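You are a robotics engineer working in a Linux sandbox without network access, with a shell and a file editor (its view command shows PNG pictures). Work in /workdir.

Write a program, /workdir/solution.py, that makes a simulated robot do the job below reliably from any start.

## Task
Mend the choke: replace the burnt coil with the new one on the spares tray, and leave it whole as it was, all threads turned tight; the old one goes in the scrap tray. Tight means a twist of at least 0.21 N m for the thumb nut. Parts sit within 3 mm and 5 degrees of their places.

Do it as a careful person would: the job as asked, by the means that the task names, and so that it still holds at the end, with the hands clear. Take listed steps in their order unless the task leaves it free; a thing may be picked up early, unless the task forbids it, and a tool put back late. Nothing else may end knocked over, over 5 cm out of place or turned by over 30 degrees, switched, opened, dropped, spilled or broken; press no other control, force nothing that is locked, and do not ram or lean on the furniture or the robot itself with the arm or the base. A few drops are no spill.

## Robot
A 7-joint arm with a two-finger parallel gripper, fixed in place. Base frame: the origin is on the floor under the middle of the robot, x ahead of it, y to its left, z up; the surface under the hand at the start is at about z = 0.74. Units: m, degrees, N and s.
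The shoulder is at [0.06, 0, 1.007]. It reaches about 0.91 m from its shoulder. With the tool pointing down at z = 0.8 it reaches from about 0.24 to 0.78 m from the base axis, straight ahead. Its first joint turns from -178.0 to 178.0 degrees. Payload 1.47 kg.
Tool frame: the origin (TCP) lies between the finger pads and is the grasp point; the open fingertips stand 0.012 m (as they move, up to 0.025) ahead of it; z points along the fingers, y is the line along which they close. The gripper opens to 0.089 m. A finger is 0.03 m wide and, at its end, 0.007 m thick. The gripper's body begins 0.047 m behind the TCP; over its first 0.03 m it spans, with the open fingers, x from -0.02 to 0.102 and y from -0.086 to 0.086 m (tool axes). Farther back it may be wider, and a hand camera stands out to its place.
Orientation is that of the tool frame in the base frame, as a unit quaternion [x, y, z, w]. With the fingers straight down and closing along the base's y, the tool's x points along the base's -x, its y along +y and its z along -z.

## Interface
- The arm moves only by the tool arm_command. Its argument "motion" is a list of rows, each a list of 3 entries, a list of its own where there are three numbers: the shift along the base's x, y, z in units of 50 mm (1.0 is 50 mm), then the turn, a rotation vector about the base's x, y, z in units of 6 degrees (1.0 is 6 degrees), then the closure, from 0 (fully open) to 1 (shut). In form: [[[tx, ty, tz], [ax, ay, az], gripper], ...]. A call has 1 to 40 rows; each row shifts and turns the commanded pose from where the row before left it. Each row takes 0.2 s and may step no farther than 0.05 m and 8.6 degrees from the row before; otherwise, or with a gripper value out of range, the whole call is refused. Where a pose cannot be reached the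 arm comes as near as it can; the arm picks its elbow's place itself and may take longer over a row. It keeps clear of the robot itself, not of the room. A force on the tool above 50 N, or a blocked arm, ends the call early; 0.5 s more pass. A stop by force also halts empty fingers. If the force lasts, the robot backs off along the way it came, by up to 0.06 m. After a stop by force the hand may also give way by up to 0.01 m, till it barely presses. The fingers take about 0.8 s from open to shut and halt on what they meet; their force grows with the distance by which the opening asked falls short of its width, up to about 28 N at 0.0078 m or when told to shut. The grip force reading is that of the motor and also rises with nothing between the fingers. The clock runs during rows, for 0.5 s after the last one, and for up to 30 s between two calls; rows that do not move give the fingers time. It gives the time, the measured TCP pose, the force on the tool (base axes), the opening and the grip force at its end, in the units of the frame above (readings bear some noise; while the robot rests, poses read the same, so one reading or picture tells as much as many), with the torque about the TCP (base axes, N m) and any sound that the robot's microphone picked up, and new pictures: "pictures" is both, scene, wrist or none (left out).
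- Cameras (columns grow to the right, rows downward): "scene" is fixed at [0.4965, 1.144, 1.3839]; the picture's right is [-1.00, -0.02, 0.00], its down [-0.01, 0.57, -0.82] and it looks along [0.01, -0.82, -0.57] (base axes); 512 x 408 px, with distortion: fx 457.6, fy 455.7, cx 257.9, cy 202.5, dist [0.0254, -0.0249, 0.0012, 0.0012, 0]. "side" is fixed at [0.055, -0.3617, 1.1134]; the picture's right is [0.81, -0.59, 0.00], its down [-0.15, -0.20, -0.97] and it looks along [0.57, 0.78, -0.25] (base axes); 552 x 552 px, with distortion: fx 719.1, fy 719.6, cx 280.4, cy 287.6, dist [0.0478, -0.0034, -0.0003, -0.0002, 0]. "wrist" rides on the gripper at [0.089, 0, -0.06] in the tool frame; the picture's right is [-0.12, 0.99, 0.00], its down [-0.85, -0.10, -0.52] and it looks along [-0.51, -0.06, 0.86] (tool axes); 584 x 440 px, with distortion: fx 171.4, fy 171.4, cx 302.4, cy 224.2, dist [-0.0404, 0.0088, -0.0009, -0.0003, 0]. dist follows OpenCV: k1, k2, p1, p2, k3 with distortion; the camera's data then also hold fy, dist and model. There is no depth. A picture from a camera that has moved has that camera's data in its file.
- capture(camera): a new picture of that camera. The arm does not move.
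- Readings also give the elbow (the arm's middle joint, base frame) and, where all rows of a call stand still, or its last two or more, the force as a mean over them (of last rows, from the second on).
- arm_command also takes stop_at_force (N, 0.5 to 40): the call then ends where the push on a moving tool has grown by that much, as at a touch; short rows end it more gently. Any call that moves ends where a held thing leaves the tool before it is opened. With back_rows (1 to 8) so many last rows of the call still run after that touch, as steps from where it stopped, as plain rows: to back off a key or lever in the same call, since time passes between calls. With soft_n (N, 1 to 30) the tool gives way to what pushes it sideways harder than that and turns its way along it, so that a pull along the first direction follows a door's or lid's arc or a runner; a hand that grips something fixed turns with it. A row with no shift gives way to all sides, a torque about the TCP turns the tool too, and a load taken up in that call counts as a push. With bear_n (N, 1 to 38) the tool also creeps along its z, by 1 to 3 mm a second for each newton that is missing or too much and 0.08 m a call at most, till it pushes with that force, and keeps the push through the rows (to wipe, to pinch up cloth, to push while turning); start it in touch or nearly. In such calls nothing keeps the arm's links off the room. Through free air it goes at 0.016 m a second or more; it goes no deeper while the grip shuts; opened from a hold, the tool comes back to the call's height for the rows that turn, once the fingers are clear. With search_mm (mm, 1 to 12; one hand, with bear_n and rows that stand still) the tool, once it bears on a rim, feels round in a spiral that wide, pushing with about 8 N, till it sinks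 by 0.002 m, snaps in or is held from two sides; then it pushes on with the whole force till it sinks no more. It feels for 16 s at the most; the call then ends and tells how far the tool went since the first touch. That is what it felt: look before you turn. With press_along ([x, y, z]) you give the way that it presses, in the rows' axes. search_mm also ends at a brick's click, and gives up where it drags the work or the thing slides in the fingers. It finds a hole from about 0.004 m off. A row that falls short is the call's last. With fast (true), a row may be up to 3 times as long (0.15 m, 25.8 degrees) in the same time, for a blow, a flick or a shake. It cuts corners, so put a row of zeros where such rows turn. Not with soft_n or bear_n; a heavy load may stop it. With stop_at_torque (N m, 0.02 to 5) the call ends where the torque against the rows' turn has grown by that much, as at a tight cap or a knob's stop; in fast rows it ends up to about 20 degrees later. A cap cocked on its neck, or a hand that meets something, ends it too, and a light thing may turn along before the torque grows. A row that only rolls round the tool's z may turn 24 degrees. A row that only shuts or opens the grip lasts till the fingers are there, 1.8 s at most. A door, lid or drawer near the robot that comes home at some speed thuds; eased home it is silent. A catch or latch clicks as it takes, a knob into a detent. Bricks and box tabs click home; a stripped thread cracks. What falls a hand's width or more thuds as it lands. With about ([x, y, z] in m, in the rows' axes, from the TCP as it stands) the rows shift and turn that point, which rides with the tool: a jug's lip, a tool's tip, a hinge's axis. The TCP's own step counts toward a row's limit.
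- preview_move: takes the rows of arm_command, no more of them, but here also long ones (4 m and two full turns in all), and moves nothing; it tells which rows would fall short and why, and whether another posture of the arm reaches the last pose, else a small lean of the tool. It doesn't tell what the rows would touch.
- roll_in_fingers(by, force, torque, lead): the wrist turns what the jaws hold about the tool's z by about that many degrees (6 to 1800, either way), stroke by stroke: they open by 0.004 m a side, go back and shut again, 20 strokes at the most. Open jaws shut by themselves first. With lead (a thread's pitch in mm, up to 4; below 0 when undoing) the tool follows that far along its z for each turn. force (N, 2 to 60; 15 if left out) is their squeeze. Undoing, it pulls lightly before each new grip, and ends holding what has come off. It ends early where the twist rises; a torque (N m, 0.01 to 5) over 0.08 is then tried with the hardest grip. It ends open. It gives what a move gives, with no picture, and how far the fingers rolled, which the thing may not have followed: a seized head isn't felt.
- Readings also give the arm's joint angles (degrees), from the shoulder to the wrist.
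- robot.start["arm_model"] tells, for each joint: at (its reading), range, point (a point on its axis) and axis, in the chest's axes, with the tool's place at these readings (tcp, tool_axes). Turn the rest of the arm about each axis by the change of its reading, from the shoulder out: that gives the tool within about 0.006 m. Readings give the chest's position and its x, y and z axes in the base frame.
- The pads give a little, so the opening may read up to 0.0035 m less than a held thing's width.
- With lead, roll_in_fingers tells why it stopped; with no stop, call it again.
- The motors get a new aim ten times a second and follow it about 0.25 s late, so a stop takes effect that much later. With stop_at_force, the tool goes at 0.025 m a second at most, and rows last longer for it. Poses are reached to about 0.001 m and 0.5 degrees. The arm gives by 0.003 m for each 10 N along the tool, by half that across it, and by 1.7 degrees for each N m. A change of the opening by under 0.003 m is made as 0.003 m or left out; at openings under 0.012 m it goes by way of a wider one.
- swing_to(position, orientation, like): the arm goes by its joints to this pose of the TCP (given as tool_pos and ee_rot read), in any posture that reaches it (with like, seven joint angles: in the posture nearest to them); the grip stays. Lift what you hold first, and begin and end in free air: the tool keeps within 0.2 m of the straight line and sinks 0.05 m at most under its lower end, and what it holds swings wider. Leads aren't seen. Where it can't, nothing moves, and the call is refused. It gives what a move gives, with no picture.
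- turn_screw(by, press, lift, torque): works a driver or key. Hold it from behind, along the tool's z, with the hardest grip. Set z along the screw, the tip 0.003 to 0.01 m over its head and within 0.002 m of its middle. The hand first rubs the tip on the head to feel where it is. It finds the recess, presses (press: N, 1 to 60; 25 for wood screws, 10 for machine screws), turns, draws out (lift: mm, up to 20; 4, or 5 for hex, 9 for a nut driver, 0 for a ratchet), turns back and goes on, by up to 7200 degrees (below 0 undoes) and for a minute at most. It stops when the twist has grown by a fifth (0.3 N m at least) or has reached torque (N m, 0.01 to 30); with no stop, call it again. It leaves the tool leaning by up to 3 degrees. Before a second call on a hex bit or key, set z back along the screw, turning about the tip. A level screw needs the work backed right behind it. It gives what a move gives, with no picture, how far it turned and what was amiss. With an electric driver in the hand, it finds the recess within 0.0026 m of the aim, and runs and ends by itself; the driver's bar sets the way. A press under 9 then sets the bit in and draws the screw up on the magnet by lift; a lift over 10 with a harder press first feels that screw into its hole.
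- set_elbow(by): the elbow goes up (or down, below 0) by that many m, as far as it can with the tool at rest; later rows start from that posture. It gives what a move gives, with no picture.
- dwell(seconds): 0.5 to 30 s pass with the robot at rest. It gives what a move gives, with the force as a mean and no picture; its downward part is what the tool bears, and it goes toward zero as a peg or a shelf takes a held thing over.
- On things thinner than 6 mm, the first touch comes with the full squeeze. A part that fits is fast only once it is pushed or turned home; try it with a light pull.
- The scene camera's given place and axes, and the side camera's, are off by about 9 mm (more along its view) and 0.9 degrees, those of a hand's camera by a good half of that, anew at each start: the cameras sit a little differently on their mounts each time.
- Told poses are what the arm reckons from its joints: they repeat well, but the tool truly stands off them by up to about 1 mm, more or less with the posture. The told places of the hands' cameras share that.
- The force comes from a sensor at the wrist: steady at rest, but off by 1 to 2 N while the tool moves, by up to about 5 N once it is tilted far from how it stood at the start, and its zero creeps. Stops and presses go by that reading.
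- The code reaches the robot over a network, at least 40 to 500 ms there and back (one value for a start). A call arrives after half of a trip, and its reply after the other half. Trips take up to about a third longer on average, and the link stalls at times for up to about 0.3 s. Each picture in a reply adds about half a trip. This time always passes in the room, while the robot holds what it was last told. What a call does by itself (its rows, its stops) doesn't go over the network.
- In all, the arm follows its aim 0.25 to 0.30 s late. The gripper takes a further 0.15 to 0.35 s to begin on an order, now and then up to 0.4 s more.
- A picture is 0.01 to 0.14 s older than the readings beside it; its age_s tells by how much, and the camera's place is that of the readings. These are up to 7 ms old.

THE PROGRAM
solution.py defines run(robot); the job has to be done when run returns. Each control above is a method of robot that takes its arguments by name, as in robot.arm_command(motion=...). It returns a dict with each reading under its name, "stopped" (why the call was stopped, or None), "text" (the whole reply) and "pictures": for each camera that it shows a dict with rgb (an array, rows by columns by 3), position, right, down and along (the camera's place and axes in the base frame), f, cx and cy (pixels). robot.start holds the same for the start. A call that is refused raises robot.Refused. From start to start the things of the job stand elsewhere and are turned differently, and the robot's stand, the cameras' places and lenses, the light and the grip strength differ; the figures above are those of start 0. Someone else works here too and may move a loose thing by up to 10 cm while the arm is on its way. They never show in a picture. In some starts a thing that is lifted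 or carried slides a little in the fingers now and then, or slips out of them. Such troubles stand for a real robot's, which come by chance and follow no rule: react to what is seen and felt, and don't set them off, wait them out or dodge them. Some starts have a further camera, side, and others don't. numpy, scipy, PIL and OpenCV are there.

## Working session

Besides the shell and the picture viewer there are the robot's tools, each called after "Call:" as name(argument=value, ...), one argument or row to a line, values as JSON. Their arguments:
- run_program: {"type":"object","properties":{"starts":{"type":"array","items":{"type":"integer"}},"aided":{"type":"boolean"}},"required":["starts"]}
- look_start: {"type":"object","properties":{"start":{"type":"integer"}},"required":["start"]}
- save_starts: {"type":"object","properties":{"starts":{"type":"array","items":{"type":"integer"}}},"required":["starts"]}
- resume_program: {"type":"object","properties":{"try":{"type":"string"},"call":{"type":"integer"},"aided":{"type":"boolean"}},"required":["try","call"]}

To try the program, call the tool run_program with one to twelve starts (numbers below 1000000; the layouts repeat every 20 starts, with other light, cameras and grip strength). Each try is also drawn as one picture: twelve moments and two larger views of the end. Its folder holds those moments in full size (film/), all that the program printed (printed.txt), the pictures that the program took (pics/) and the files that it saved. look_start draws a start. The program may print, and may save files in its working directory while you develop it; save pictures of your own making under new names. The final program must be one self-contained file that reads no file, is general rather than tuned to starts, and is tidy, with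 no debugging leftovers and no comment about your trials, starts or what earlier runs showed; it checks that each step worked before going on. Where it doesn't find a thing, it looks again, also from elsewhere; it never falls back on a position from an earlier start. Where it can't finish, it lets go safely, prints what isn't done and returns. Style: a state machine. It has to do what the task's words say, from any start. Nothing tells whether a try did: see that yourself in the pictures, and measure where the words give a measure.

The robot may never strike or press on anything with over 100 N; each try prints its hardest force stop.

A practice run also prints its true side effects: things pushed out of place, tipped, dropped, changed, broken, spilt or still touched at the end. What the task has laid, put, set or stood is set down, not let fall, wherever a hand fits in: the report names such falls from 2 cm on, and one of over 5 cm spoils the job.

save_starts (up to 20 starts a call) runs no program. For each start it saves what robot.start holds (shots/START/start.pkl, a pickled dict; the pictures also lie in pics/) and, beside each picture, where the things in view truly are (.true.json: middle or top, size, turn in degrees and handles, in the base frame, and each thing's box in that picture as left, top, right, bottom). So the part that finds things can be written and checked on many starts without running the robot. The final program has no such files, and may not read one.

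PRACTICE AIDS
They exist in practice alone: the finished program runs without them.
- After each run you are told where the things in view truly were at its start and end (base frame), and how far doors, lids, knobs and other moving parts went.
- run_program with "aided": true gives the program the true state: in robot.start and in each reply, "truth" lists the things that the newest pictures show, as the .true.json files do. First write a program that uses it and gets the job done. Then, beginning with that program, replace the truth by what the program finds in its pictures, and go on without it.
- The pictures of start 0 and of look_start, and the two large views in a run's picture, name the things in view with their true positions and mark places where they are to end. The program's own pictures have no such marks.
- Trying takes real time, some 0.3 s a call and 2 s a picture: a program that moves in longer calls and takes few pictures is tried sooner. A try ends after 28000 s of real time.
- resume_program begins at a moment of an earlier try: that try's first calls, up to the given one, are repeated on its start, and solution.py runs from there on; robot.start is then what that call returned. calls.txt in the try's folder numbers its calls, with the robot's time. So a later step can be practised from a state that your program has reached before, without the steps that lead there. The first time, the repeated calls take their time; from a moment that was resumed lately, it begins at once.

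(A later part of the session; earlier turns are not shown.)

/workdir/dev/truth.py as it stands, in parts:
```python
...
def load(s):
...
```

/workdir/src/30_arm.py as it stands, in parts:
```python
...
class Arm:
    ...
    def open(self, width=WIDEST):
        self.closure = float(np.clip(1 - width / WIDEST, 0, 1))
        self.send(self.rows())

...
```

```bash
cd /workdir && cat src/50_skills.py src/60_job.py
```

```text
# ---------------------------------------------------------------- skills

# How far a sighting may differ from what is known: x, y, z (mm), turns (degrees), size (per cent).
UNMEASURED = (6, 6, 0, 0, 0, 8, 10)
MEASURED = (4, 4, 0, 0, 0, 6, 0)
LYING = (4, 4, 0, 0, 0, 8, 2)

# Where to look from, in turn, for a thing: extra height and roll of the hand.
LOOKOUTS = ((0.0, 0), (0.09, 0), (0.0, 50), (0.11, -100), (0.11, 100))

PITCH = 1.25 * MM
STROKE = 2 * MAX_ROLL
TIGHT, AIMED_TWIST = 0.21, 0.32


class Hand:
    """The things that the robot can do with a part."""

    def __init__(self, arm, bench):
        self.arm, self.bench = arm, bench
        self.held = None
        self.hold = None

    @property
    def carried(self):
        """The held part's body in the base frame; hold is the same in the tool frame."""
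        arm, hold = self.arm, self.hold
        return replace(hold, position=arm.position + arm.axes @ hold.position, axes=arm.axes @ hold.axes)

    @property
    def safe_height(self):
        """The lowest height of the TCP at which the hand and its load pass over the choke."""
        hang = self.bench.grip_height(self.held) if self.held else 0.025
        return self.bench.height + 0.14 + hang

    def go_over(self, pose):
        self.arm.travel(pose, self.safe_height)

    def look_over(self, grip, rise=0.0, roll=0.0):
        """A picture of what lies at the grip, from where the hand does not hide it."""
        if not grip.tilt:
            grip = pose_with_roll(grip.position, np.clip(grip.roll + roll, -135, 135))
        self.go_over(grip.moved(ahead=-0.05 - 0.1 * np.sin(np.radians(grip.tilt)))
                     .raised_to(self.safe_height + rise))
        view = self.arm.look()
        if self.held:
            view.blockers.append(self.carried)
        return view

    def track(self, name, body, freedom, grip_for):
        """Sights the body where it was last, and goes after it if it has been moved."""
        for _ in range(3):
            grip = grip_for(body)
            views = (self.look_over(grip, *lookout) for lookout in LOOKOUTS)
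            sightings = (locate(view, body, radius, freedom, yaw_range)
                         for view in views for radius, yaw_range in ((0.02, 10), (0.15, 180)))
            found = next(filter(None, sightings), None)
            if not found:
                break
            if length(found.position - body.position) < 0.02:
                return found
            body = replace(found, position=at_height(found.position, body.position[2]))
        raise Trouble(f"the {name} is not to be found")

    def sight_choke(self):
        self.bench.core = self.track("choke", self.bench.choke, MEASURED,
                                     lambda core: upright_pose(core.position, core.yaw + 90))

    def sight_held(self):
        """Sees how the part sits in the fingers now; gives the picture."""
        arm, view = self.arm, self.arm.look()
        seen = locate_in_hand(view.seen_from(arm.position, arm.axes), self.hold)
        self.hold = seen or self.hold
        if not seen or self.carried.tilt > 3:
            raise Trouble(f"the {self.held.name} sits askew in the fingers")
        view.blockers.append(self.carried)
        return view

    def sight(self, part):
        part.body = self.track(part.name, part.body, LYING, lambda body: self.bench.grip_on(part, body))

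    def feel_top(self, pose):
        """The height of what lies at about the pose, by touch with the fingertips."""
        arm = self.arm
        arm.open(0.018)
        touch = pose.moved(up=tip_ahead(0.018))
        self.go_over(touch)
        arm.approach(touch.moved(up=0.008))
        if not arm.move(touch.moved(up=-0.008), 0.7 * MM, stop_at_force=3):
            raise Trouble("nothing is felt where it was seen")
        arm.rest()
        return arm.position[2] - tip_ahead(arm.opening)

    def shut_on(self, part):
        self.arm.shut()
        if abs(self.arm.opening - part.kind.width * self.bench.unit) > 0.0035:
            raise Trouble(f"the fingers did not shut squarely on the {part.name}")

    def grasp(self, part):
        arm, bench = self.arm, self.bench
        if part.mounted:
            self.sight_choke()
            body, grip = bench.seat_of(part), bench.grip_at_seat(part)
            arm.open(bench.gape_for(part))
            self.go_over(grip)
        else:
            self.sight(part)
            arm.open(bench.gape_for(part))
            near = bench.grip_on(part, part.body).moved(up=0.05, ahead=-0.025)
            self.go_over(near)
            arm.approach(near)
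            view = arm.look()
            body = part.body = locate(view, part.body, 0.008, LYING, 5) or part.body
            if colour_match(view, body)[0] < 0.5:
                raise Trouble(f"the {part.name} is no longer where it was seen")
            heading = near.heading + wrap(body.yaw - near.heading, body.shape.symmetry or 1)
            grip = Pose(body.position + bench.grip_height(part) * UP,
                        heading if abs(heading - near.heading) < 4 else near.heading, near.tilt)
        arm.approach(grip, 0.7 * MM)
        arm.tare()
        self.shut_on(part)
        self.held = part
        self.hold = Body(body.shape, (body.position - arm.position) @ arm.axes * (1, 0, 1),
                         arm.axes.T @ turn_z(arm.pose.heading), bench.core.scale)

    def release(self):
        """Lets go of the part where it stands, and draws the hand up."""
        arm, part = self.arm, self.held
        carried = self.carried
        part.body = replace(carried, position=self.bench.floor_under(carried.position),
                            axes=turn_z(carried.yaw))
        self.held = None
        arm.open(self.bench.gape_for(part))
        arm.move(arm.pose.moved(up=0.035))

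    def draw_off(self, force, step=3 * MM):
        """Pulls the held part off the choke; tells whether it came."""
        part, bench = self.held, self.bench
        clear = bench.core.to_world((0, 0, STUD_TOP + 8))[2] + bench.grip_height(part)
        part.mounted = not self.arm.ease(clear, force, step)
        return not part.mounted

    def set_down(self, grip):
        """Lowers the held part until it stands, and lets go of it."""
        arm, part = self.arm, self.held
        self.go_over(grip)
        arm.move(grip.moved(up=0.008), 5 * MM, stop_at_force=5)
        arm.tare()
        if arm.ease(grip.position[2] - 0.012, 3.0) or arm.position[2] > grip.position[2] + 0.02:
            raise Trouble(f"the {part.name} did not come to stand on the bench")
        self.release()

    def park(self):
        part = self.held
        self.set_down(self.bench.parking_for(part, 5 * round(self.arm.pose.tilt / 5)))

    def thread_on(self):
        """Lowers the held part over its leg or stud as far as it goes."""
        arm, bench, part = self.arm, self.bench, self.held
        self.go_over(bench.grip_at_seat(part))
        if not locate(self.sight_held(), bench.choke, 0.004, MEASURED, 0):
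            self.sight_choke()
            self.go_over(bench.grip_at_seat(part))
        grip = bench.grip_at_seat(part)
        grip = replace(grip, position=bench.seat_of(part).position - grip.axes @ self.hold.position)
        mouth, rest = (grip.moved(up=(height - part.kind.seat) * bench.unit)
                       for height in (part.kind.mouth, part.kind.rest))
        arm.approach(mouth.moved(up=0.005), 0.4 * MM)
        arm.tare()
        arm.ease(rest.position[2] - 0.005)
        if arm.position[2] > rest.position[2] + 0.0025:
            arm.send(arm.rows() * 10, bear_n=4, search_mm=3)
            arm.ease(rest.position[2] - 0.005)
        if abs(arm.position[2] - rest.position[2]) > 0.0025:
            raise Trouble(f"the {part.name} did not go on to its seat")
        part.mounted = True

    def regrip(self, position, roll):
        """Takes the nut anew with the hand rolled back."""
        arm, nut = self.arm, self.held
        arm.open(nut.kind.width * self.bench.unit + 0.011)
        arm.spin(arm.roll - roll)
        arm.move(pose_with_roll(position, roll))
        arm.idle_force, arm.idle_twist = arm.force, arm.twist
        self.shut_on(nut)

    def unscrew(self):
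        """Turns the held nut until a light pull takes it off its stud."""
        arm, lead = self.arm, PITCH * STROKE / 360
        start = self.bench.grip_at_seat(self.held).position
        for stroke in range(10):
            self.regrip(start + min(stroke, 6) * lead * UP, MAX_ROLL)
            arm.spin(STROKE, lead)
            if stroke >= 5 and self.draw_off(4.0, 1.2 * MM):
                return
        raise Trouble("the thumb nut does not come off")

    def screw_down(self):
        """Runs the held nut down its stud until it is tight."""
        arm = self.arm
        start, lowest = arm.position, self.bench.grip_at_seat(self.held).position[2]
        turned = 0.0
        for _ in range(14):
            self.regrip(at_height(start, max(lowest, start[2] - PITCH * turned / 360)), -MAX_ROLL)
            snug = arm.spin(-STROKE, -PITCH * STROKE / 360, 10.0, stop_at_torque=0.15)
            if snug and self.tighten():
                return
            turned += arm.roll + MAX_ROLL
        raise Trouble("the thumb nut does not get tight")

    def tighten(self):
        """Turns on in small steps and reads the twist at rest; tells whether the nut is tight."""
        arm, twists = self.arm, [0.0, 0.0]
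        while len(twists) < 20 and arm.roll < MAX_ROLL and twists[-2] < AIMED_TWIST:
            arm.send(arm.rows(rotvec=-4 * UP) + arm.rows() * 2)
            twists = sorted(twists + [arm.twist - arm.idle_twist])
        return twists[-2] > 1.15 * TIGHT


# ---------------------------------------------------------------- the job

class State(Enum):
    FIND_CHOKE = auto()
    MEASURE_CHOKE = auto()
    MAP_BENCH = auto()
    REMOVE_NUTS = auto()
    REMOVE_YOKE = auto()
    SCRAP_BURNT_COIL = auto()
    FIT_NEW_COIL = auto()
    FIT_YOKE = auto()
    FIT_NUTS = auto()
    INSPECT = auto()
    DONE = auto()


SWEEPS = ((-35, 0, 25), (55, -65), (-95, 85), (120, -130))
MAX_SETBACKS = 3


class Job:
    """The state machine: each state has a method of its name that gives the next state."""

    def __init__(self, robot):
        self.robot = robot
        self.arm, self.bench = Arm(robot), Bench()
        self.hand = Hand(self.arm, self.bench)
        self.overviews = []
        self.sweeps = iter(SWEEPS)
        self.direction = bearing(self.arm.position - SHOULDER)

    def run(self):
        state, setbacks = State.FIND_CHOKE, []
        while state is not State.DONE and setbacks.count(state) < MAX_SETBACKS:
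            try:
                state = getattr(self, state.name.lower())()
            except (Trouble, self.robot.Refused) as trouble:
                print(f"{state.name}: {trouble}")
                setbacks.append(state)
                self.free_hand()
        self.arm.travel(pose_with_roll(self.arm.position, 0), self.bench.height + 0.3)
        left = [later.name for later in State if state.value <= later.value < State.DONE.value]
        print("Not done: " + ", ".join(left) if left else "The choke is mended.")

    def free_hand(self):
        """Sets down what the hand still holds, and draws it up."""
        arm, hand = self.arm, self.hand
        if hand.held:
            arm.rest()
            if hand.held.mounted or arm.opening < 0.005:
                hand.release()
            else:
                hand.draw_off(12.0)
                hand.park()
        elif arm.closure == 1:
            arm.open(arm.opening + 0.02)
        hand.go_over(arm.pose)

    def sweep(self):
        """Adds pictures of the bench, each time from farther to the sides."""
        angles = next(self.sweeps, None)
        if angles is None:
            self.overviews, self.sweeps = [], iter(SWEEPS)
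            raise Trouble("not all things of the job are to be seen")
        for angle in angles:
            position = SHOULDER + turn_z(self.direction + angle) @ (0.48, 0, 0.07)
            self.arm.travel(pose_with_roll(position, 0, 30), position[2])
            self.overviews.append(self.arm.look())

    def spot_on_bench(self, body, radius, step=0.007):
        while not (found := spot(self.overviews, body, radius, step)):
            self.sweep()
        return found[0]

    def find_choke(self):
        bench, scene = self.bench, self.robot.start["pictures"]["scene"]
        for _, guess in search(View(scene, white_of(scene)), bench.choke, 0.95, 0.006)[:1]:
            self.direction = bearing(guess.position - SHOULDER)
        bench.core = self.spot_on_bench(bench.choke, 0.95)
        return State.MEASURE_CHOKE

    def measure_choke(self):
        """Finds the choke's size, the bench's height and how the camera sits."""
        arm, bench, hand = self.arm, self.bench, self.hand
        arm.open()
        choke = hand.track("choke", replace(bench.choke, scale=1.0), UNMEASURED,
                           lambda body: pose_with_roll(body.position + 0.23 * UP, -60))
        sightings = []
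        for roll, up, ahead, left in ((-60, 0.24, -0.04, 0.06), (-135, 0.175, -0.035, -0.05),
                                      (-45, 0.175, -0.07, 0.0), (-45, 0.175, -0.015, -0.04),
                                      (45, 0.175, -0.035, 0.05), (135, 0.175, -0.035, 0.0)):
            hand.go_over(pose_with_roll(choke.position, roll).moved(up, ahead, left))
            view = arm.look()
            if seen := locate(view, choke, 0.02, UNMEASURED, 10):
                sightings.append((view, seen))
        if len(sightings) < 4 or not seen:
            raise Trouble("the choke was not seen from all sides")
        bench.core, arm.mount = calibrate(sightings)
        middle = replace(bench.grip_at_seat(bench.yoke), position=bench.core.to_world((0, 0, NUT_SEAT)))
        bench.core, arm.mount = calibrate([(view, bench.core) for view, _ in sightings],
                                          hand.feel_top(middle))
        return State.MAP_BENCH

    def map_bench(self):
        bench = self.bench
        self.hand.go_over(self.arm.pose)
        for view in self.overviews:
            view.mount = self.arm.mount
        bench.scrap_tray = self.spot_on_bench(Body(SCRAP_TRAY, bench.core.position), 0.7)
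        bench.spares_tray = self.spot_on_bench(Body(SPARES_TRAY, bench.core.position), 0.6)
        bench.leaflet = self.spot_on_bench(Body(LEAFLET, bench.core.position), 0.6, 0.012)
        spare = Body(GOOD_COIL, bench.floor_under(bench.spares_tray.position), scale=bench.core.scale)
        bench.spare.body = replace(self.spot_on_bench(spare, 0.08, 0.004), scale=spare.scale)
        things = [bench.core, bench.scrap_tray, bench.spares_tray, bench.leaflet]
        while not (top := bench_top(self.overviews, things)):
            self.sweep()
        bench.top = top
        return State.REMOVE_NUTS

    def remove_nuts(self):
        for nut in self.bench.nuts:
            if nut.mounted:
                self.hand.grasp(nut)
                self.hand.unscrew()
                self.hand.park()
        return State.REMOVE_YOKE

    def take_off(self, part):
        self.hand.grasp(part)
        if part.mounted and not self.hand.draw_off(12.0):
            raise Trouble(f"the {part.name} does not come off")

    def remove_yoke(self):
        if self.bench.yoke.mounted:
            self.take_off(self.bench.yoke)
            self.hand.park()
        return State.SCRAP_BURNT_COIL

    def scrap_burnt_coil(self):
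        bench, hand = self.bench, self.hand
        self.take_off(bench.burnt)
        view = hand.look_over(pose_with_roll(bench.scrap_tray.position, 0))
        found = spot([view], bench.scrap_tray, 0.15)
        if not found:
            raise Trouble("the scrap tray is not to be found")
        tray = bench.scrap_tray = found[0]
        position = tray.to_world((0, 0, TRAY_FLOOR)) + bench.grip_height(bench.burnt) * UP
        hand.set_down(upright_pose(position, tray.yaw, 90))
        view = hand.look_over(pose_with_roll(bench.scrap_tray.position, 0))
        return State.FIT_NEW_COIL

    def fit_part(self, part):
        """Takes the loose part with an upright hand and puts it on the choke."""
        hand = self.hand
        hand.sight_choke()
        hand.grasp(part)
        if self.arm.pose.tilt > 2:
            hand.park()
            hand.grasp(part)
        hand.thread_on()

    def fit_new_coil(self):
        self.fit_part(self.bench.spare)
        self.hand.release()
        return State.FIT_YOKE

    def fit_yoke(self):
        self.fit_part(self.bench.yoke)
        self.hand.release()
        return State.FIT_NUTS

    def fit_nuts(self):
        for nut in self.bench.nuts:
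            if nut.mounted:
                self.hand.grasp(nut)
            else:
                self.fit_part(nut)
            self.hand.screw_down()
            self.hand.release()
        return State.INSPECT

    def inspect(self):
        self.hand.sight_choke()
        return State.DONE


def run(robot):
    Job(robot).run()
```

```bash
cd /workdir && cat dev/mk.sh dev/log.py dev/tr.sh && ls runs dev view | head -120
```

```text
#!/bin/sh
# mk.sh dev|final
cd /workdir
if [ "$1" = final ]; then cat src/*.py > solution.py; else cat src/*.py dev/log.py $2 > solution.py; fi
python3 -c "import ast;ast.parse(open('solution.py').read())" && python3 -c "exec(open('solution.py').read())" && wc -l solution.py


# ------------------------------------------------ DEV ONLY
import pickle as _pk, time as _time, traceback as _tb, sys as _sys
np.set_printoptions(precision=4, suppress=True, linewidth=220)
def _plain(b): return None if b is None else (b.position, b.axes, b.scale)
class _Rec:
    def __init__(s, robot):
        s._r = robot; s.Refused = robot.Refused; s.start = robot.start; s.n = 0; s.job = None
        s.last = robot.start; s.log = [s.strip(dict(robot.start, tag='start', n=0))]; s.f = open('trace.txt', 'w')
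    def strip(s, d):
        d['pictures'] = {c: {k: v for k, v in p.items() if k != 'rgb'} for c, p in d['pictures'].items()}; return d
    def say(s, *a): print(*a, file=s.f, flush=True)
    def where(s):
        f = _sys._getframe(2); names = []
        while f and f.f_code.co_name != 'run':
            if f.f_code.co_name[0] != '<' and f.f_code.co_name != 'send': names.append(f.f_code.co_name)
            f = f.f_back
        return '/'.join(names[::-1])
    def __getattr__(s, name):
        f = getattr(s._r, name)
        def g(**k):
            o = f(**k); s.n += 1; tag = s.where()
            if 'tool_pos' in o:
                s.last = o
                R = Rotation.from_quat(o['ee_rot']).as_matrix()
                kk = ','.join(f'{a[-6:]}={b}' for a, b in k.items() if a != 'motion')
                s.say(f"#{s.n} t{o['clock']} {tag} {len(k.get('motion', []))} {kk} p{o['tool_pos']} h{wrap(bearing(R[:, 1]) + 90):.1f} t{np.degrees(np.arcsin(R[2, 0])):.1f},{np.degrees(np.arcsin(R[2, 1])):.1f} j{o['joint angles'][6]:.0f} F{np.round(o.get('mean force', o['wrist_force']),1).tolist()} M{o['moment'][2]} w{o['grip_width']} g{o['gripper_force']:.0f} {str(o['stopped'] or '').replace('the force on the tool changed','FORCE;').split(';')[0][8:70]}".replace(', ', ','), *[f'{a}={o[a]}' for a in o if 'sound' in a or 'heard' in a or 'since' in a or 'short' in a])
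            if o.get('pictures'):
                d = {a: s.last[a] for a in ('tool_pos', 'ee_rot', 'grip_width', 'clock', 'joint angles')}
                d.update(o); d['tag'] = tag; d['n'] = s.n; j = s.job
                d.update(mount=j.arm.mount, core=_plain(j.bench.core), parts=[(p.mounted, _plain(p.body)) for p in j.bench.parts],
                         held=j.hand.held and j.bench.parts.index(j.hand.held), hold=_plain(j.hand.hold),
                         others=[_plain(b) for b in (j.bench.scrap_tray, j.bench.spares_tray, j.bench.leaflet)])
                s.say(f'#{s.n} PICTURE {len(s.log)} {tag}'); s.log.append(s.strip(d))
            return o
        return g
    def save(s): _pk.dump(s.log, open('log.pkl', 'wb'))
def run(robot):
    global locate, calibrate, locate_in_hand
    _lih = locate_in_hand
    def locate_in_hand(view, body):
        b = _lih(view, body); robot.say('    inhand', (body.position*1000).round(1), '->', 'NONE' if b is None else f'{(b.position*1000).round(1)} {rotvec_of(b.axes @ body.axes.T).round(1)} edge {edge_support(view, b):.2f}'); return b
    robot = _Rec(robot); _locate, _calibrate = locate, calibrate
    def locate(view, body, radius, *a, **k):
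        t = _time.process_time(); b = _locate(view, body, radius, *a, **k)
        name = next((n for n, v in globals().items() if v is body.shape), 'CHOKE')
        robot.log[-1].setdefault('found', []).append((name, radius, _plain(body), _plain(b)))
        robot.say(f'    locate {name} r{radius}', 'NONE' if b is None else f'{b.position} yaw {b.yaw:.1f} sc {b.scale:.3f} moved {((b.position - body.position) * 1000).round(1)} col {colour_match(view, b)[0]:.2f} edge {edge_support(view, b):.2f}', f'{_time.process_time() - t:.1f}s')
        return b
    def calibrate(*a):
        b, m = _calibrate(*a); robot.say(f'    calibrate {b.position} yaw {b.yaw:.1f} sc {b.scale:.3f} mount {m.round(2)}'); return b, m
    try:
        robot.job = Job(robot); robot.job.run()
    except Exception: print(_tb.format_exc()[-700:]); robot.say(_tb.format_exc())
    finally: robot.save()
#!/bin/sh
# tr.sh RUN START FROM TO : compact trace by call numbers
awk -v a=$3 -v b=$4 '/^#/{n=substr($1,2)+0} n>=a&&n<=b' /workdir/runs/$(printf %03d $1)_start$2/trace.txt | sed -E 's#([a-z_]+/)+([a-z_]+/[a-z_]+)#\2#; s/_force=/f/; s/in row/r/; s/the tool went since the first touch/went/; s/0\././g' | cut -c1-${5:-165}
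dev:
base.py
cal12.pkl
e1.py
e2.py
e3.py
e4.py
e5.py
e6.py
e7.py
e8.py
g1.py
ins.py
log.py
mk.sh
pr.sh
t1.py
t2.py
t3.py
t4.py
t5.py
t6.py
t7.py
t8.py
tr.sh
truth.py
vis.py

runs:
002_start0
003_start0
004_start0
005_start0
006_start0
007_start0
008_start0
009_start0
010_start0
011_start0
012_start1
012_start12
012_start14
012_start15
012_start17
012_start18
012_start19
012_start3
012_start5
012_start6
012_start7
012_start9
013_start0
013_start1
013_start15
013_start7
014_start1
014_start10
014_start11
014_start12
014_start13
014_start2
014_start3
014_start4
014_start5
014_start6
014_start8
014_start9

view:
a.png
b.png
scene0.png
scene1.png
side0.png
side1.png
wrist0.png
wrist1.png
```

```bash
cd /workdir && cat dev/vis.py dev/ins.py; nproc; free -g
```

```text
import sys,pickle,glob,time,types
sys.path.insert(0,'/workdir/dev')
_m=types.ModuleType('sol'); sys.modules['sol']=_m
exec(compile(''.join(open(f).read() for f in sorted(glob.glob('/workdir/src/*.py'))),'sol','exec'),_m.__dict__)
from sol import *
np.set_printoptions(precision=4,suppress=True,linewidth=200)
WHOLE=choke_shape([(NUT,-35,100),(NUT,35,100),(YOKE,0,82),(GOOD_COIL,-35,30),(BURNT_COIL,35,30)])
def wview(o,mount=None):
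    mount=o.get('mount',np.zeros(6)) if mount is None else mount
    return View(o['pictures']['wrist'],o['white'],mount,[hand_body(np.array(o['tool_pos']),Rotation.from_quat(o['ee_rot']).as_matrix(),o['grip_width'])])
def draw(view,bodies,size=400,margin=12,text=None,gamma=.8):
    if not isinstance(bodies,list): bodies=[bodies]
    P=[]
    for b in bodies:
        e=np.vstack([b.shape.edges,b.shape.loose_edges])
        if not len(e): e=np.vstack([p for c,p in b.shape.patches])
        w=b.to_world(e[:,:3]); P.append(view.project(w[view.sees(w,b)]))
    P=np.vstack(P)
    if not len(P): P=np.array([[0,0],[500,400.]])
    c=(P.min(0)+P.max(0))/2; h=(P.max(0)-P.min(0)).max()/2+margin; k=size/2/h
    M=np.array([[k,0,size/2-k*c[0]],[0,k,size/2-k*c[1]]])
    im=cv2.warpAffine(np.clip(view.rgb[...,::-1]**gamma*230,0,255).astype(np.uint8),M,(size,size),flags=cv2.INTER_CUBIC)
    for p in P: cv2.circle(im,tuple(np.round((p*k+M[:,2])*16).astype(int).tolist()),14,(255,0,255),-1,cv2.LINE_AA,4)
    if text: cv2.putText(im,text,(3,16),0,.5,(0,255,255),1)
    return im
def sheet(ims,n,path='/workdir/view/a.png'):
    ims=list(ims)+[ims[0]*0]*(-len(ims)%n)
    cv2.imwrite(path,np.vstack([np.hstack(ims[i:i+n]) for i in range(0,len(ims),n)]))

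def logs(run,s):
    L=pickle.load(open(f'/workdir/runs/{run:03d}_start{s}/log.pkl','rb'))
    if 'rgb' not in L[0]['pictures']['wrist']:
        for c in ('wrist','scene','side'):
            for o,f in zip([o for o in L if c in o['pictures']],sorted(glob.glob(f'/workdir/runs/{run:03d}_start{s}/pics/*_{c}.png'),key=lambda f:int(f.split('/')[-1].split('_')[0]))):
                o['pictures'][c]['rgb']=cv2.imread(f)[...,::-1]
    w=white_of(L[0]['pictures']['wrist'])
    for o in L: o['white']=w
    return L
def things(o,name):
    t=o.get('truth') or []
    t=t['things'] if isinstance(t,dict) and 'things' in t else t
    return [x for x in t if x['name']==name and 'centre' in x]
def true_choke(o):
    c=things(o,'choke core')[0]; b=things(o,'burnt coil')[0]
    yaw=c['yaw']+180*(abs(wrap(bearing(np.subtract(b['centre'],c['centre']))-c['yaw']))>90)
    sc=(c['size'][0]+c['size'][1]+c['size'][2])/(.15+.084+.112)
    return Body(WHOLE,at_height(c['centre'],(c['foot_top_z'][0]+c['centre'][2]-.056*sc+c['foot_top_z'][1]-.112*sc)/3),turn_z(yaw),sc)
S12=(1,3,5,6,7,9,12,14,15,17,18,19)
def parts_score(v,b):
    out=[]
    for c,p in b.shape.patches:
        w=b.to_world(p[:,:3]); w=w[v.sees(w,b)]
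        out.append('%s:%s'%(c,'%.2f'%sample(v.colours[c],v.project(w)[None]).mean() if len(w)>2 else '-'))
    return ' '.join(out)
def why(v,b,r,F,yr=180,n=2):
    R=[]
    for sc,t in search(v,b,r,.003,yr)[:n]:
        t2=refine([v],t,F); t3=fit([v],t2,F); R.append(t3)
        print('   cand %.2f'%sc,((t3.position-b.position)*1000).round(),'yaw %.0f %.0f %.0f sc %.3f'%(t.yaw,t2.yaw,t3.yaw,t3.scale/b.scale),'col %.2f edge %.2f'%(colour_match(v,t3)[0],edge_support(v,t3)),parts_score(v,t3))
    if not R: print('   no cand',parts_score(v,b))
    return R[0] if R else b

def bench_of(o):
    b=Bench(); b.core=Body(CORE,*o['core'])
    for p,(m,pl) in zip(b.parts,o['parts']): p.mounted=m; p.body=pl and Body(p.kind.shape,*pl)
    b.scrap_tray,b.spares_tray,b.leaflet=[pl and Body(sh,*pl) for sh,pl in zip((SCRAP_TRAY,SPARES_TRAY,LEAFLET),o['others'])]
    return b
def tool(o): return np.array(o['tool_pos']),Rotation.from_quat(o['ee_rot']).as_matrix()
def carried(o):
    if o.get('held') is None: return None
    p,R=tool(o); h=o['hold']; return Body(Bench().parts[o['held']].kind.shape,p+R@h[0],R@h[1],h[2])
def raw(o,text=None,size=None):
    im=np.ascontiguousarray(o['pictures']['wrist']['rgb'][...,::-1])
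    if size: im=cv2.resize(im,(size,size*3//4),interpolation=cv2.INTER_AREA)
    if text: cv2.putText(im,text,(3,16),0,.5,(0,255,255),1)
    return im
import re,glob,sys,numpy as np
np.set_printoptions(precision=1,suppress=True)
def P(l): return np.array(eval(re.search(r' p(\[\S+\])',l)[1]))*1000
for f in sorted(glob.glob(f'/workdir/runs/{int(sys.argv[1]):03d}_start*/trace.txt')):
    L=open(f).read().split('\n'); 
    for i,l in enumerate(L):
        if 'thread_on/tare' in l:
            ih=[x for x in L[max(0,i-25):i] if 'inhand' in x][-1]; a,b=[np.array(x.split(),float) for x in re.findall(r'\[([^\]]+)\]',ih)[:2]]
            j=i
            while 'thread_on' in L[j+1]: j+=1
            h=np.radians(float(re.search(r' h(\S+)',l)[1])); d=P(L[j])-P(l)
            s=[k for k in range(i,j+1) if 'rch_mm' in L[k]]
            print(f.split('/')[-2][4:],l.split()[0],l.split()[2].split('/')[0][4:],'hold',a[:2],b[:2],'moved x %.1f y %.1f z %.1f'%(d[0]*np.cos(h)+d[1]*np.sin(h),d[0]*np.sin(h)-d[1]*np.cos(h),d[2]),j-i,'calls',*['SEARCH at %.1f'%(P(L[k-1])-P(l))[2] for k in s],'FAIL' if 'free_hand' in L[j+1] or 'recover' in L[j+1] else '')
2
               total        used        free      shared  buff/cache   available
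Mem:               3           0           3           0           0           3
Swap:              0           0           0
```

```bash
cd /workdir && for s in 1 2 3 4 5 6 8 9 10 11 12 13; do echo "== $s: $(tail -1 runs/014_start$s/trace.txt | cut -c1-20)"; cut -c1-150 runs/014_start$s/printed.txt | tail -8; done; ls runs/014_start2; grep -h "left the tool" runs/01[34]*/trace.txt | cut -c1-220
```

```text
== 1: #396 t912.2 travel 1
The choke is mended.
== 2: #252 t519.7 travel 1
FIT_NEW_COIL: a part slipped out of the fingers
FIT_NEW_COIL: the new coil is no longer where it was seen
FIT_NEW_COIL: the new coil is no longer where it was seen
Not done: FIT_NEW_COIL, FIT_YOKE, FIT_NUTS, INSPECT
== 3: #399 t825.1 travel 8
The choke is mended.
== 4: #474 t994.6 travel 1
MEASURE_CHOKE: nothing is felt where it was seen
FIT_NEW_COIL: the new coil is no longer where it was seen
The choke is mended.
== 5: #522 t1016.1 travel 
SCRAP_BURNT_COIL: a part slipped out of the fingers
FIT_NEW_COIL: the new coil is no longer where it was seen
FIT_YOKE: a part slipped out of the fingers
FIT_NUTS: the thumb nut did not go on to its seat
FIT_NUTS: a part slipped out of the fingers
FIT_NUTS: there is no room for the hand at the thumb nut
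Not done: FIT_NUTS, INSPECT
== 6: #399 t813.9 travel 5
FIT_NUTS: the thumb nut did not go on to its seat
FIT_NUTS: the thumb nut did not go on to its seat
FIT_NUTS: the thumb nut did not go on to its seat
Not done: FIT_NUTS, INSPECT
== 8: #411 t895.7 travel 1
The choke is mended.
== 9: #385 t899.6 travel 9
The choke is mended.
== 10: #486 t945.5 travel 7
REMOVE_NUTS: a part slipped out of the fingers
FIT_NEW_COIL: the new coil did not go on to its seat
FIT_NUTS: the fingers did not shut squarely on the thumb nut
The choke is mended.
== 11: #304 t652.6 travel 1
FIT_YOKE: a part slipped out of the fingers
FIT_YOKE: the yoke sits askew in the fingers
FIT_YOKE: the yoke sits askew in the fingers
Not done: FIT_YOKE, FIT_NUTS, INSPECT
== 12: 
    ~~~~~~~~~^^
  File "solution.py", line 1097, in park
    self.set_down(self.bench.parking_for(part, 5 * round(self.arm.pose.tilt / 5)))
    ~~~~~~~~~~~~~^^^^^^^^^^^^^^^^^^^^^^^^^^^^^^^^^^^^^^^^^^^^^^^^^^^^^^^^^^^^^^^^^
  File "solution.py", line 1092, in set_down
    raise Trouble(f"the {part.name} did not come to stand on the bench")
<run_path>.Trouble: the yoke did not come to stand on the bench

== 13: #64 t144.3 travel 16
MEASURE_CHOKE: the hand met something in its way
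MEASURE_CHOKE: the hand met something in its way
MEASURE_CHOKE: the hand met something in its way
Not done: MEASURE_CHOKE, MAP_BENCH, REMOVE_NUTS, REMOVE_YOKE, SCRAP_BURNT_COIL, FIT_NEW_COIL, FIT_YOKE, FIT_NUTS, INSPECT
calls.txt
film
film.png
log.pkl
pics
printed.txt
solution.py
trace.txt
#192 t379.1 fit_new_coil/fit_part/park/set_down/move 27 _force=5 p[0.4456,0.3708,0.8965] h43.7 t20.1,0.1 j2 F[0.3,0.3,-0.1] M-0.02 w0.026 g2 in row 8: the held thing left the tool; the commanded pose is  heard=thud
#189 t377.6 remove_yoke/park/set_down/move 27 _force=5 p[0.5136,-0.4081,0.7929] h-41.9 t0.0,0.1 j7 F[-0.2,-0.2,-0.3] M0.01 w0.0 g21 in row 23: the held thing left the tool; the commanded pose is
#334 t644.7 free_hand/park/set_down/go_over/travel 14  p[0.5154,-0.3277,0.9021] h-35.7 t0.1,-0.1 j-2 F[-0.4,-0.3,-0.1] M0.0 w0.0 g22 in row 14: the held thing left the tool; the commanded pose is heard=thud
#131 t278.4 remove_nuts/park/set_down/go_over/travel 27  p[0.5649,0.2658,0.9074] h105.1 t0.0,0.0 j-73 F[0.4,0.0,0.0] M-0.02 w0.0 g20 in row 14: the held thing left the tool heard=thud
#247 t544.8 fit_yoke/fit_part/thread_on/go_over/travel 10  p[0.654,0.1845,0.8926] h57.3 t-0.2,0.0 j-32 F[-0.2,0.0,-0.8] M-0.01 w0.0 g16 in row 4: the held thing left the tool
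#79 t200.4 remove_nuts/unscrew/draw_off/ease 11 _force=4.0 p[0.2859,0.5378,0.8921] h-142.6 t-0.0,-0.3 j-138 F[0.0,0.4,-0.1] M-0.01 w0.0 g20 in row 11: the held thing left the tool
#224 t470.3 fit_new_coil/fit_part/park/set_down/move 27 _force=5 p[0.6052,0.352,0.8209] h72.9 t34.8,0.1 j-77 F[0.4,0.0,0.3] M0.02 w0.038 g0 in row 25: the held thing left the tool
#193 t414.6 scrap_burnt_coil/take_off/draw_off/ease 31 _force=12.0 p[0.4885,0.1939,0.8405] h75.0 t-0.0,-0.3 j-53 F[0.0,0.0,0.7] M-0.02 w0.0388 g1 in row 8: the held thing left the tool
#290 t587.0 fit_yoke/fit_part/thread_on/go_over/travel 13  p[0.617,0.3482,0.8987] h31.9 t-0.1,0.1 j6 F[-0.1,0.5,0.7] M0.0 w0.0 g22 in row 4: the held thing left the tool
#476 t950.0 fit_nuts/fit_part/thread_on/go_over/travel 13  p[0.6209,0.2202,0.9044] h32.5 t-0.1,-0.0 j-6 F[0.1,0.6,1.0] M-0.02 w0.0 g23 in row 6: the held thing left the tool heard=thud
```

```bash
cd /workdir && python3 dev/ins.py 14; python3 - <<'E'
import pickle
L=pickle.load(open('runs/014_start2/log.pkl','rb'))
o=L[-1]
print(o.keys()); print(o['truth'])
print(L[0]['text'][:600])
E
```

```text
start1 #222 new_coil hold [0.3 0. ] [ 1.3 -0.4] moved x 1.1 y -0.6 z -59.7 8 calls 
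start1 #251 yoke hold [-0.3  0. ] [-0.9  0.5] moved x -0.9 y 0.1 z -37.5 8 calls SEARCH at -20.4 
start1 #280 nuts hold [0.1 0. ] [-0.5 -0.3] moved x -0.8 y -1.0 z -10.0 5 calls 
start1 #343 nuts hold [0.4 0. ] [-0.   0.5] moved x -0.3 y -0.3 z -10.1 5 calls 
start10 #216 new_coil hold [ 0. -0.] [ 0.9 -0.4] moved x -0.6 y -2.9 z -51.4 8 calls SEARCH at -51.0 FAIL
start10 #252 new_coil hold [0. 0.] [1.7 0.2] moved x 1.2 y 0.1 z -56.4 5 calls 
start10 #276 yoke hold [0.5 0. ] [-1.8  0.1] moved x -1.5 y 1.4 z -36.3 8 calls SEARCH at -5.9 
start10 #303 nuts hold [0.9 0. ] [-0.9  0.1] moved x -1.5 y 0.8 z -12.4 5 calls 
start10 #435 nuts hold [ 0.3 -0. ] [-0.9 -0. ] moved x -0.5 y 0.2 z -12.3 8 calls 
start11 #223 new_coil hold [0.5 0. ] [-3.8  0.1] moved x -3.5 y 0.9 z -54.7 8 calls SEARCH at -6.9 
start12 #262 new_coil hold [-0.2 -0. ] [1.9 0.2] moved x 2.5 y 2.0 z -51.2 11 calls SEARCH at -51.1 FAIL
start12 #302 new_coil hold [-0.1  0. ] [1.3 0.3] moved x 2.0 y 0.5 z -54.0 8 calls 
start12 #328 yoke hold [0.2 0. ] [-2.8  0.1] moved x -1.3 y -1.0 z -19.5 8 calls SEARCH at -5.7 FAIL
start3 #218 new_coil hold [ 0.6 -0. ] [-1.4  0.1] moved x -1.8 y -0.2 z -56.0 8 calls 
start3 #247 yoke hold [0.2 0. ] [-1.9  0.1] moved x -1.3 y 0.4 z -34.2 8 calls 
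start3 #276 nuts hold [ 0.7 -0. ] [ 0.3 -0. ] moved x -0.4 y -0.1 z -11.3 5 calls 
start3 #341 nuts hold [ 0. -0.] [-0.6 -0.2] moved x -0.4 y -0.9 z -11.3 5 calls 
start4 #278 new_coil hold [-0.1  0. ] [ 0.5 -0.3] moved x -0.6 y -0.2 z -56.8 5 calls 
start4 #302 yoke hold [ 0.5 -0. ] [-0.9  0.2] moved x -0.8 y 0.5 z -36.7 11 calls 
start4 #330 nuts hold [-0.3 -0. ] [-1.4 -0. ] moved x -0.3 y 0.7 z -9.2 5 calls 
start4 #408 nuts hold [-0.5 -0. ] [-2.8  0.5] moved x -0.8 y 0.9 z -10.5 5 calls 
start5 #271 new_coil hold [-0.  0.] [1.3 0.5] moved x 0.4 y 0.2 z -55.7 5 calls 
start5 #313 yoke hold [1.1 0. ] [-1.2 -0.4] moved x -1.4 y -0.9 z -35.4 8 calls SEARCH at -5.2 
start5 #341 nuts hold [0.1 0. ] [-1.3 -0.1] moved x -0.2 y -0.0 z -9.4 5 calls 
start5 #418 nuts hold [-0.2  0. ] [-1.4 -0.1] moved x -0.6 y 0.2 z -8.5 8 calls SEARCH at -8.0 FAIL
start6 #248 new_coil hold [ 0.5 -0. ] [1.7 0. ] moved x 0.7 y 0.2 z -56.2 5 calls 
start6 #273 yoke hold [0.1 0. ] [-1.2  0.1] moved x -0.1 y -0.3 z -35.7 5 calls 
start6 #295 nuts hold [0.4 0. ] [-1.2 -0.5] moved x -0.4 y -0.3 z -7.6 8 calls SEARCH at -7.6 FAIL
start6 #335 nuts hold [-0.3  0. ] [-1.6 -1.2] moved x -0.4 y -1.4 z -8.4 8 calls SEARCH at -8.4 FAIL
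start6 #374 nuts hold [-0.4  0. ] [-1.4 -0.8] moved x -0.1 y -1.3 z -7.9 11 calls SEARCH at -7.8 FAIL
start8 #232 new_coil hold [ 0.3 -0. ] [ 1.6 -0.2] moved x 0.1 y -0.7 z -60.2 5 calls 
start8 #258 yoke hold [0. 0.] [-1.7  0.7] moved x 0.4 y -0.4 z -38.0 5 calls 
start8 #284 nuts hold [-0.2 -0. ] [-0.9 -0.8] moved x 0.2 y -0.6 z -10.5 8 calls 
start8 #355 nuts hold [0.2 0. ] [-0.5  0.4] moved x 0.1 y -0.0 z -10.5 8 calls 
start9 #210 new_coil hold [0.1 0. ] [0.3 0. ] moved x 0.3 y 0.4 z -58.6 5 calls 
start9 #233 yoke hold [1. 0.] [-0.7  0. ] moved x -0.3 y -0.3 z -37.4 5 calls 
start9 #258 nuts hold [0.2 0. ] [-0.8  0.1] moved x -0.3 y 0.0 z -9.1 5 calls 
start9 #325 nuts hold [0.4 0. ] [0.1 0.4] moved x -0.1 y 0.0 z -9.7 5 calls 
dict_keys(['tool_pos', 'ee_rot', 'grip_width', 'clock', 'joint angles', 'stopped', 'text', 'taken', 'truth', 'pictures', 'tag', 'n', 'mount', 'core', 'parts', 'held', 'hold', 'others', 'found'])
[{'name': 'choke core', 'centre': [0.466, 0.372, 0.801], 'size': [0.144, 0.081, 0.108], 'yaw': -139.0, 'tilt': 0, 'foot_top_z': [0.747, 0.855]}, {'name': 'coil', 'centre': [0.588, 0.295, 0.771], 'size': [0.048, 0.048, 0.046], 'yaw': 69.0, 'tilt': 90, 'foot_top_z': [0.747, 0.795]}, {'name': 'coil', 'centre': [0.44, 0.35, 0.798], 'size': [0.048, 0.048, 0.046], 'yaw': -139.0, 'tilt': 2, 'foot_top_z': [0.775, 0.822]}, {'name': 'yoke bar', 'centre': [0.446, 0.512, 0.755], 'size': [0.092, 0.025, 0.017], 'yaw': -127.0, 'tilt': 0, 'foot_top_z': [0.747, 0.764]}, {'name': 'thumb nut', 'centre': [0.486, 0.192, 0.754], 'size': [0.027, 0.026, 0.014], 'yaw': -128.0, 'tilt': 0, 'foot_top_z': [0.747, 0.761]}, {'name': 'thumb nut', 'centre': [0.556, 0.244, 0.754], 'size': [0.027, 0.026, 0.014], 'yaw': -133.0, 'tilt': 0, 'foot_top_z': [0.747, 0.761]}, {'name': 'burnt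 coil', 'centre': [0.571, -0.004, 0.774], 'size': [0.048, 0.048, 0.046], 'yaw': -176.0, 'tilt': 0, 'foot_top_z': [0.751, 0.797]}, {'name': 'leaflet', 'centre': [0.786, 0.259, 0.883], 'size': [0.432, 0.198, 0.273], 'yaw': -91.0, 'tilt': 0, 'foot_top_z': [0.747, 1.019]}, {'name': 'spares tray', 'centre': [0.591, 0.655, 0.752], 'size': [0.136, 0.136, 0.011], 'yaw': -85.0, 'tilt': 0, 'foot_top_z': [0.747, 0.757]}]
clock: 0.0
tool_pos: [0.3798, 0.347, 1.0703]
ee_rot: [0.001, 1.0, 0.0, 0.0]
wrist_force: [-0.2, -0.1, 0.2]
moment: [0.02, -0.04, 0.0]
grip_width: 0.0888
gripper_force: 0.1
joint angles: [44.9, -1.4, 2.4, 101.6, 0.1, 79.8, -132.6]
elbow: [0.0899, 0.033, 1.3011]
chest position: [-0.0, 0.0001, 1.007]
chest axes: [[1.0, -0.0005, 0.0], [0.0005, 1.0, 0.0], [0.0, 0.0, 1.0]]
```

```bash
cd /workdir && echo "-- 10 coil"; dev/tr.sh 14 10 207 228 150; echo "-- 6 nut"; dev/tr.sh 14 6 287 306 150
```

```text
-- 10 coil
#207 PICTURE 21 grasp/look
    locate GOOD_COIL r.008 [.3986 .3409 .7392] yaw 45.2 sc 1.030 moved [-.2  .4  . ] col .81 edge .98 .0s
#208 t415.8 approach/move 12 f6 p[.3985,.3408,.7924] h45.4 t.2,.1 j10 F[.4,-.5,.2] M-.01 w.0724 g0 
#209 t417.0 tare/rest 3  p[.3985,.3407,.7926] h45.4 t.3,.1 j10 F[.1,-.5,.6] M-.01 w.0724 g0 
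#210 t418.9 shut/open 1  p[.3984,.3407,.7926] h45.4 t.2,.1 j10 F[.2,-.6,.7] M.03 w.0508 g27 
#211 t423.0 go_over/travel 18  p[.5336,.3281,.9316] h117.1 t.2,-.3 j-74 F[.0,-.1,-3.0] M-.01 w.0508 g28 
#212 PICTURE 22 sight_held/look
    inhand [ .  -.  53.4] -> [ .9 -.4 51.7] [ .2 -.3  .3] edge .90
    locate CHOKE r.004 [.5177 .3595 .7392] yaw -63.6 sc 1.019 moved [.5 .2 . ] col .81 edge .79 .1s
#213 t426.4 approach/move 11 f6 p[.5354,.3269,.8802] h117.5 t-.3,.0 j-72 F[-.2,-.4,-2.9] M-.02 w.0508 g28 
#214 t427.2 approach/move 1 f6 p[.5344,.3274,.8797] h117.6 t-.3,.0 j-72 F[.1,-.5,-3.2] M-.02 w.0508 g28 
#215 t427.9 approach/move 1 f6 p[.5336,.327,.8797] h117.1 t.5,-.1 j-73 F[.2,-.4,-3.2] M-.01 w.0508 g28 
#216 t429.1 tare/rest 3  p[.5338,.3268,.8797] h117.1 t.5,-.1 j-73 F[.1,-.4,-3.1] M-.02 w.0508 g27 
#217 t435.3 thread_on/ease 32 f4.0 p[.5341,.327,.8287] h117.1 t.5,-.0 j-71 F[.2,-.3,-1.8] M-.02 w.0508 g28 r 28: FORCE
#218 t436.5 ease/rest 3  p[.5341,.327,.8287] h117.1 t.5,-.1 j-71 F[.0,-.3,-2.2] M-.01 w.0508 g28 
#219 t437.3 thread_on/ease 1  p[.5342,.327,.8287] h117.1 t.5,-.1 j-71 F[-.0,-.3,-2.4] M-.01 w.0508 g27 
#220 t438.4 thread_on/ease 7 f4.0 p[.5343,.327,.8287] h117.1 t.5,-.1 j-71 F[.0,-.6,-2.0] M-.01 w.0508 g28 r 3: FORCE
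#221 t439.6 ease/rest 3  p[.5343,.327,.8287] h117.1 t.5,-.1 j-71 F[.2,-.2,-2.4] M-.01 w.0508 g27 
#222 t456.8 fit_part/thread_on 10 bear_n=4,rch_mm=3 p[.532,.3248,.8279] h116.8 t1.0,-.2 j-71 F[-.4,.4,.7] M-.06 w.0508 g28  went=[-.0024, -.0023, -.00
#223 t458.0 thread_on/ease 6 f4.0 p[.5315,.3246,.8279] h116.8 t1.1,-.1 j-71 F[.8,-.6,-.6] M-.03 w.0508 g28 r 3: FORCE
#224 t459.1 ease/rest 3  p[.5315,.3249,.8283] h116.7 t1.0,-.1 j-71 F[2.0,-.6,-1.7] M-.07 w.0508 g29 
#225 t46.3 free_hand/rest 3  p[.5314,.3249,.8283] h116.7 t.9,-.0 j-71 F[2.7,-.8,-2.0] M-.05 w.0508 g28 
#226 t466.7 draw_off/ease 29 f12.0 p[.5311,.3252,.9145] h116.8 t1.0,-.1 j-74 F[.0,-.7,-3.1] M-.02 w.0508 g28 
#227 t47.5 go_over/travel 15  p[.3769,.3587,.933] h48.4 t.1,-.3 j2 F[-.2,-.5,-2.7] M-.02 w.0508 g28 
#228 t476.4 set_down/move 27 f5 p[.3769,.3593,.8024] h48.9 t.2,.1 j9 F[-.3,-.9,.9] M.0 w.0508 g28 
-- 6 nut
#287 t617.7 approach/move 18 f6 p[.6779,-.1086,.8192] h-1.1 t-.0,-.3 j-27 F[.1,-.2,-.1] M-.01 w.0486 g0 
#288 PICTURE 29 grasp/look
    locate NUT r.008 [ .703  -.1124  .741 ] yaw -9.8 sc 1.008 moved [-.2 -.   . ] col 1.00 edge 1.00 .0s
#289 t621.3 approach/move 12 f6 p[.7029,-.1119,.7701] h-9.6 t-.4,.2 j-26 F[-.2,-.1,-.1] M-.01 w.0486 g0 
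#290 t622.7 tare/rest 3  p[.7028,-.1119,.7703] h-9.6 t-.4,.2 j-26 F[-.0,-.3,.0] M-.02 w.0486 g0 
#291 t624.5 shut/open 1  p[.7029,-.1118,.7702] h-9.6 t-.4,.2 j-26 F[.0,-.2,.0] M-.01 w.028 g28 
#292 t627.2 go_over/travel 9  p[.7532,.0219,.9094] h-9.3 t.3,-.3 j-5 F[.1,-.1,-.6] M-.02 w.028 g28 
#293 PICTURE 30 sight_held/look
    inhand [ .4  .  29.2] -> [-1.2 -.5 28.5] [ .  -.5  . ] edge .97
    locate CHOKE r.004 [.722  .0275 .741 ] yaw 171.7 sc 1.011 moved [-1.1 -.7  . ] col .69 edge .78 .1s
#294 t629.9 approach/move 5 f6 p[.7591,.0222,.8877] h-8.8 t-.2,.5 j-4 F[.1,-.1,-.6] M-.02 w.028 g28 
#295 t631.3 tare/rest 3  p[.7592,.0223,.8882] h-8.8 t-.2,.5 j-4 F[.0,-.3,-.5] M-.02 w.028 g28 
#296 t633.2 thread_on/ease 9 f4.0 p[.759,.0227,.8806] h-8.8 t-.2,.5 j-5 F[.6,.0,.2] M-.01 w.0269 g28 r 6: FORCE
#297 t634.5 ease/rest 3  p[.759,.0227,.8806] h-8.8 t-.2,.5 j-5 F[.2,-.0,-.0] M.02 w.0269 g28 
#298 t635.8 thread_on/ease 1  p[.759,.0227,.8806] h-8.8 t-.2,.5 j-5 F[.0,.1,-.3] M.01 w.0269 g28 
#299 t637.2 thread_on/ease 5 f4.0 p[.759,.0227,.8806] h-8.8 t-.2,.5 j-5 F[.3,-.2,.3] M.02 w.0269 g28 r 3: FORCE
#300 t638.5 ease/rest 3  p[.759,.0227,.8806] h-8.8 t-.2,.5 j-5 F[.2,-.1,.1] M.01 w.0269 g28 
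#301 t641.8 fit_part/thread_on 10 bear_n=4,rch_mm=3 p[.7589,.0227,.8806] h-9.1 t.1,.3 j-5 F[-1.0,-.3,3.1] M-.01 w.0269 g28 r 10: it sank and bears aga
#302 t643.3 thread_on/ease 5 f4.0 p[.7589,.0227,.8806] h-9.1 t.3,.3 j-5 F[.9,-.1,.4] M.0 w.0269 g28 r 4: FORCE
#303 t644.7 ease/rest 3  p[.7589,.0227,.8806] h-9.1 t.3,.3 j-5 F[.7,-.1,.2] M.0 w.0269 g28 
#304 t646.0 free_hand/rest 3  p[.7589,.0227,.8806] h-9.1 t.3,.3 j-5 F[.6,-.1,.1] M.0 w.0269 g28 
#305 t647.6 draw_off/ease 4 f12.0 p[.7586,.0227,.8913] h-9.1 t.3,.3 j-5 F[.0,-.2,-.7] M-.02 w.0269 g28 
#306 t649.5 go_over/travel 6  p[.7029,-.1111,.9091] h-9.9 t-.2,-.1 j-23 F[.6,.3,-.4] M.0 w.0269 g28 
```

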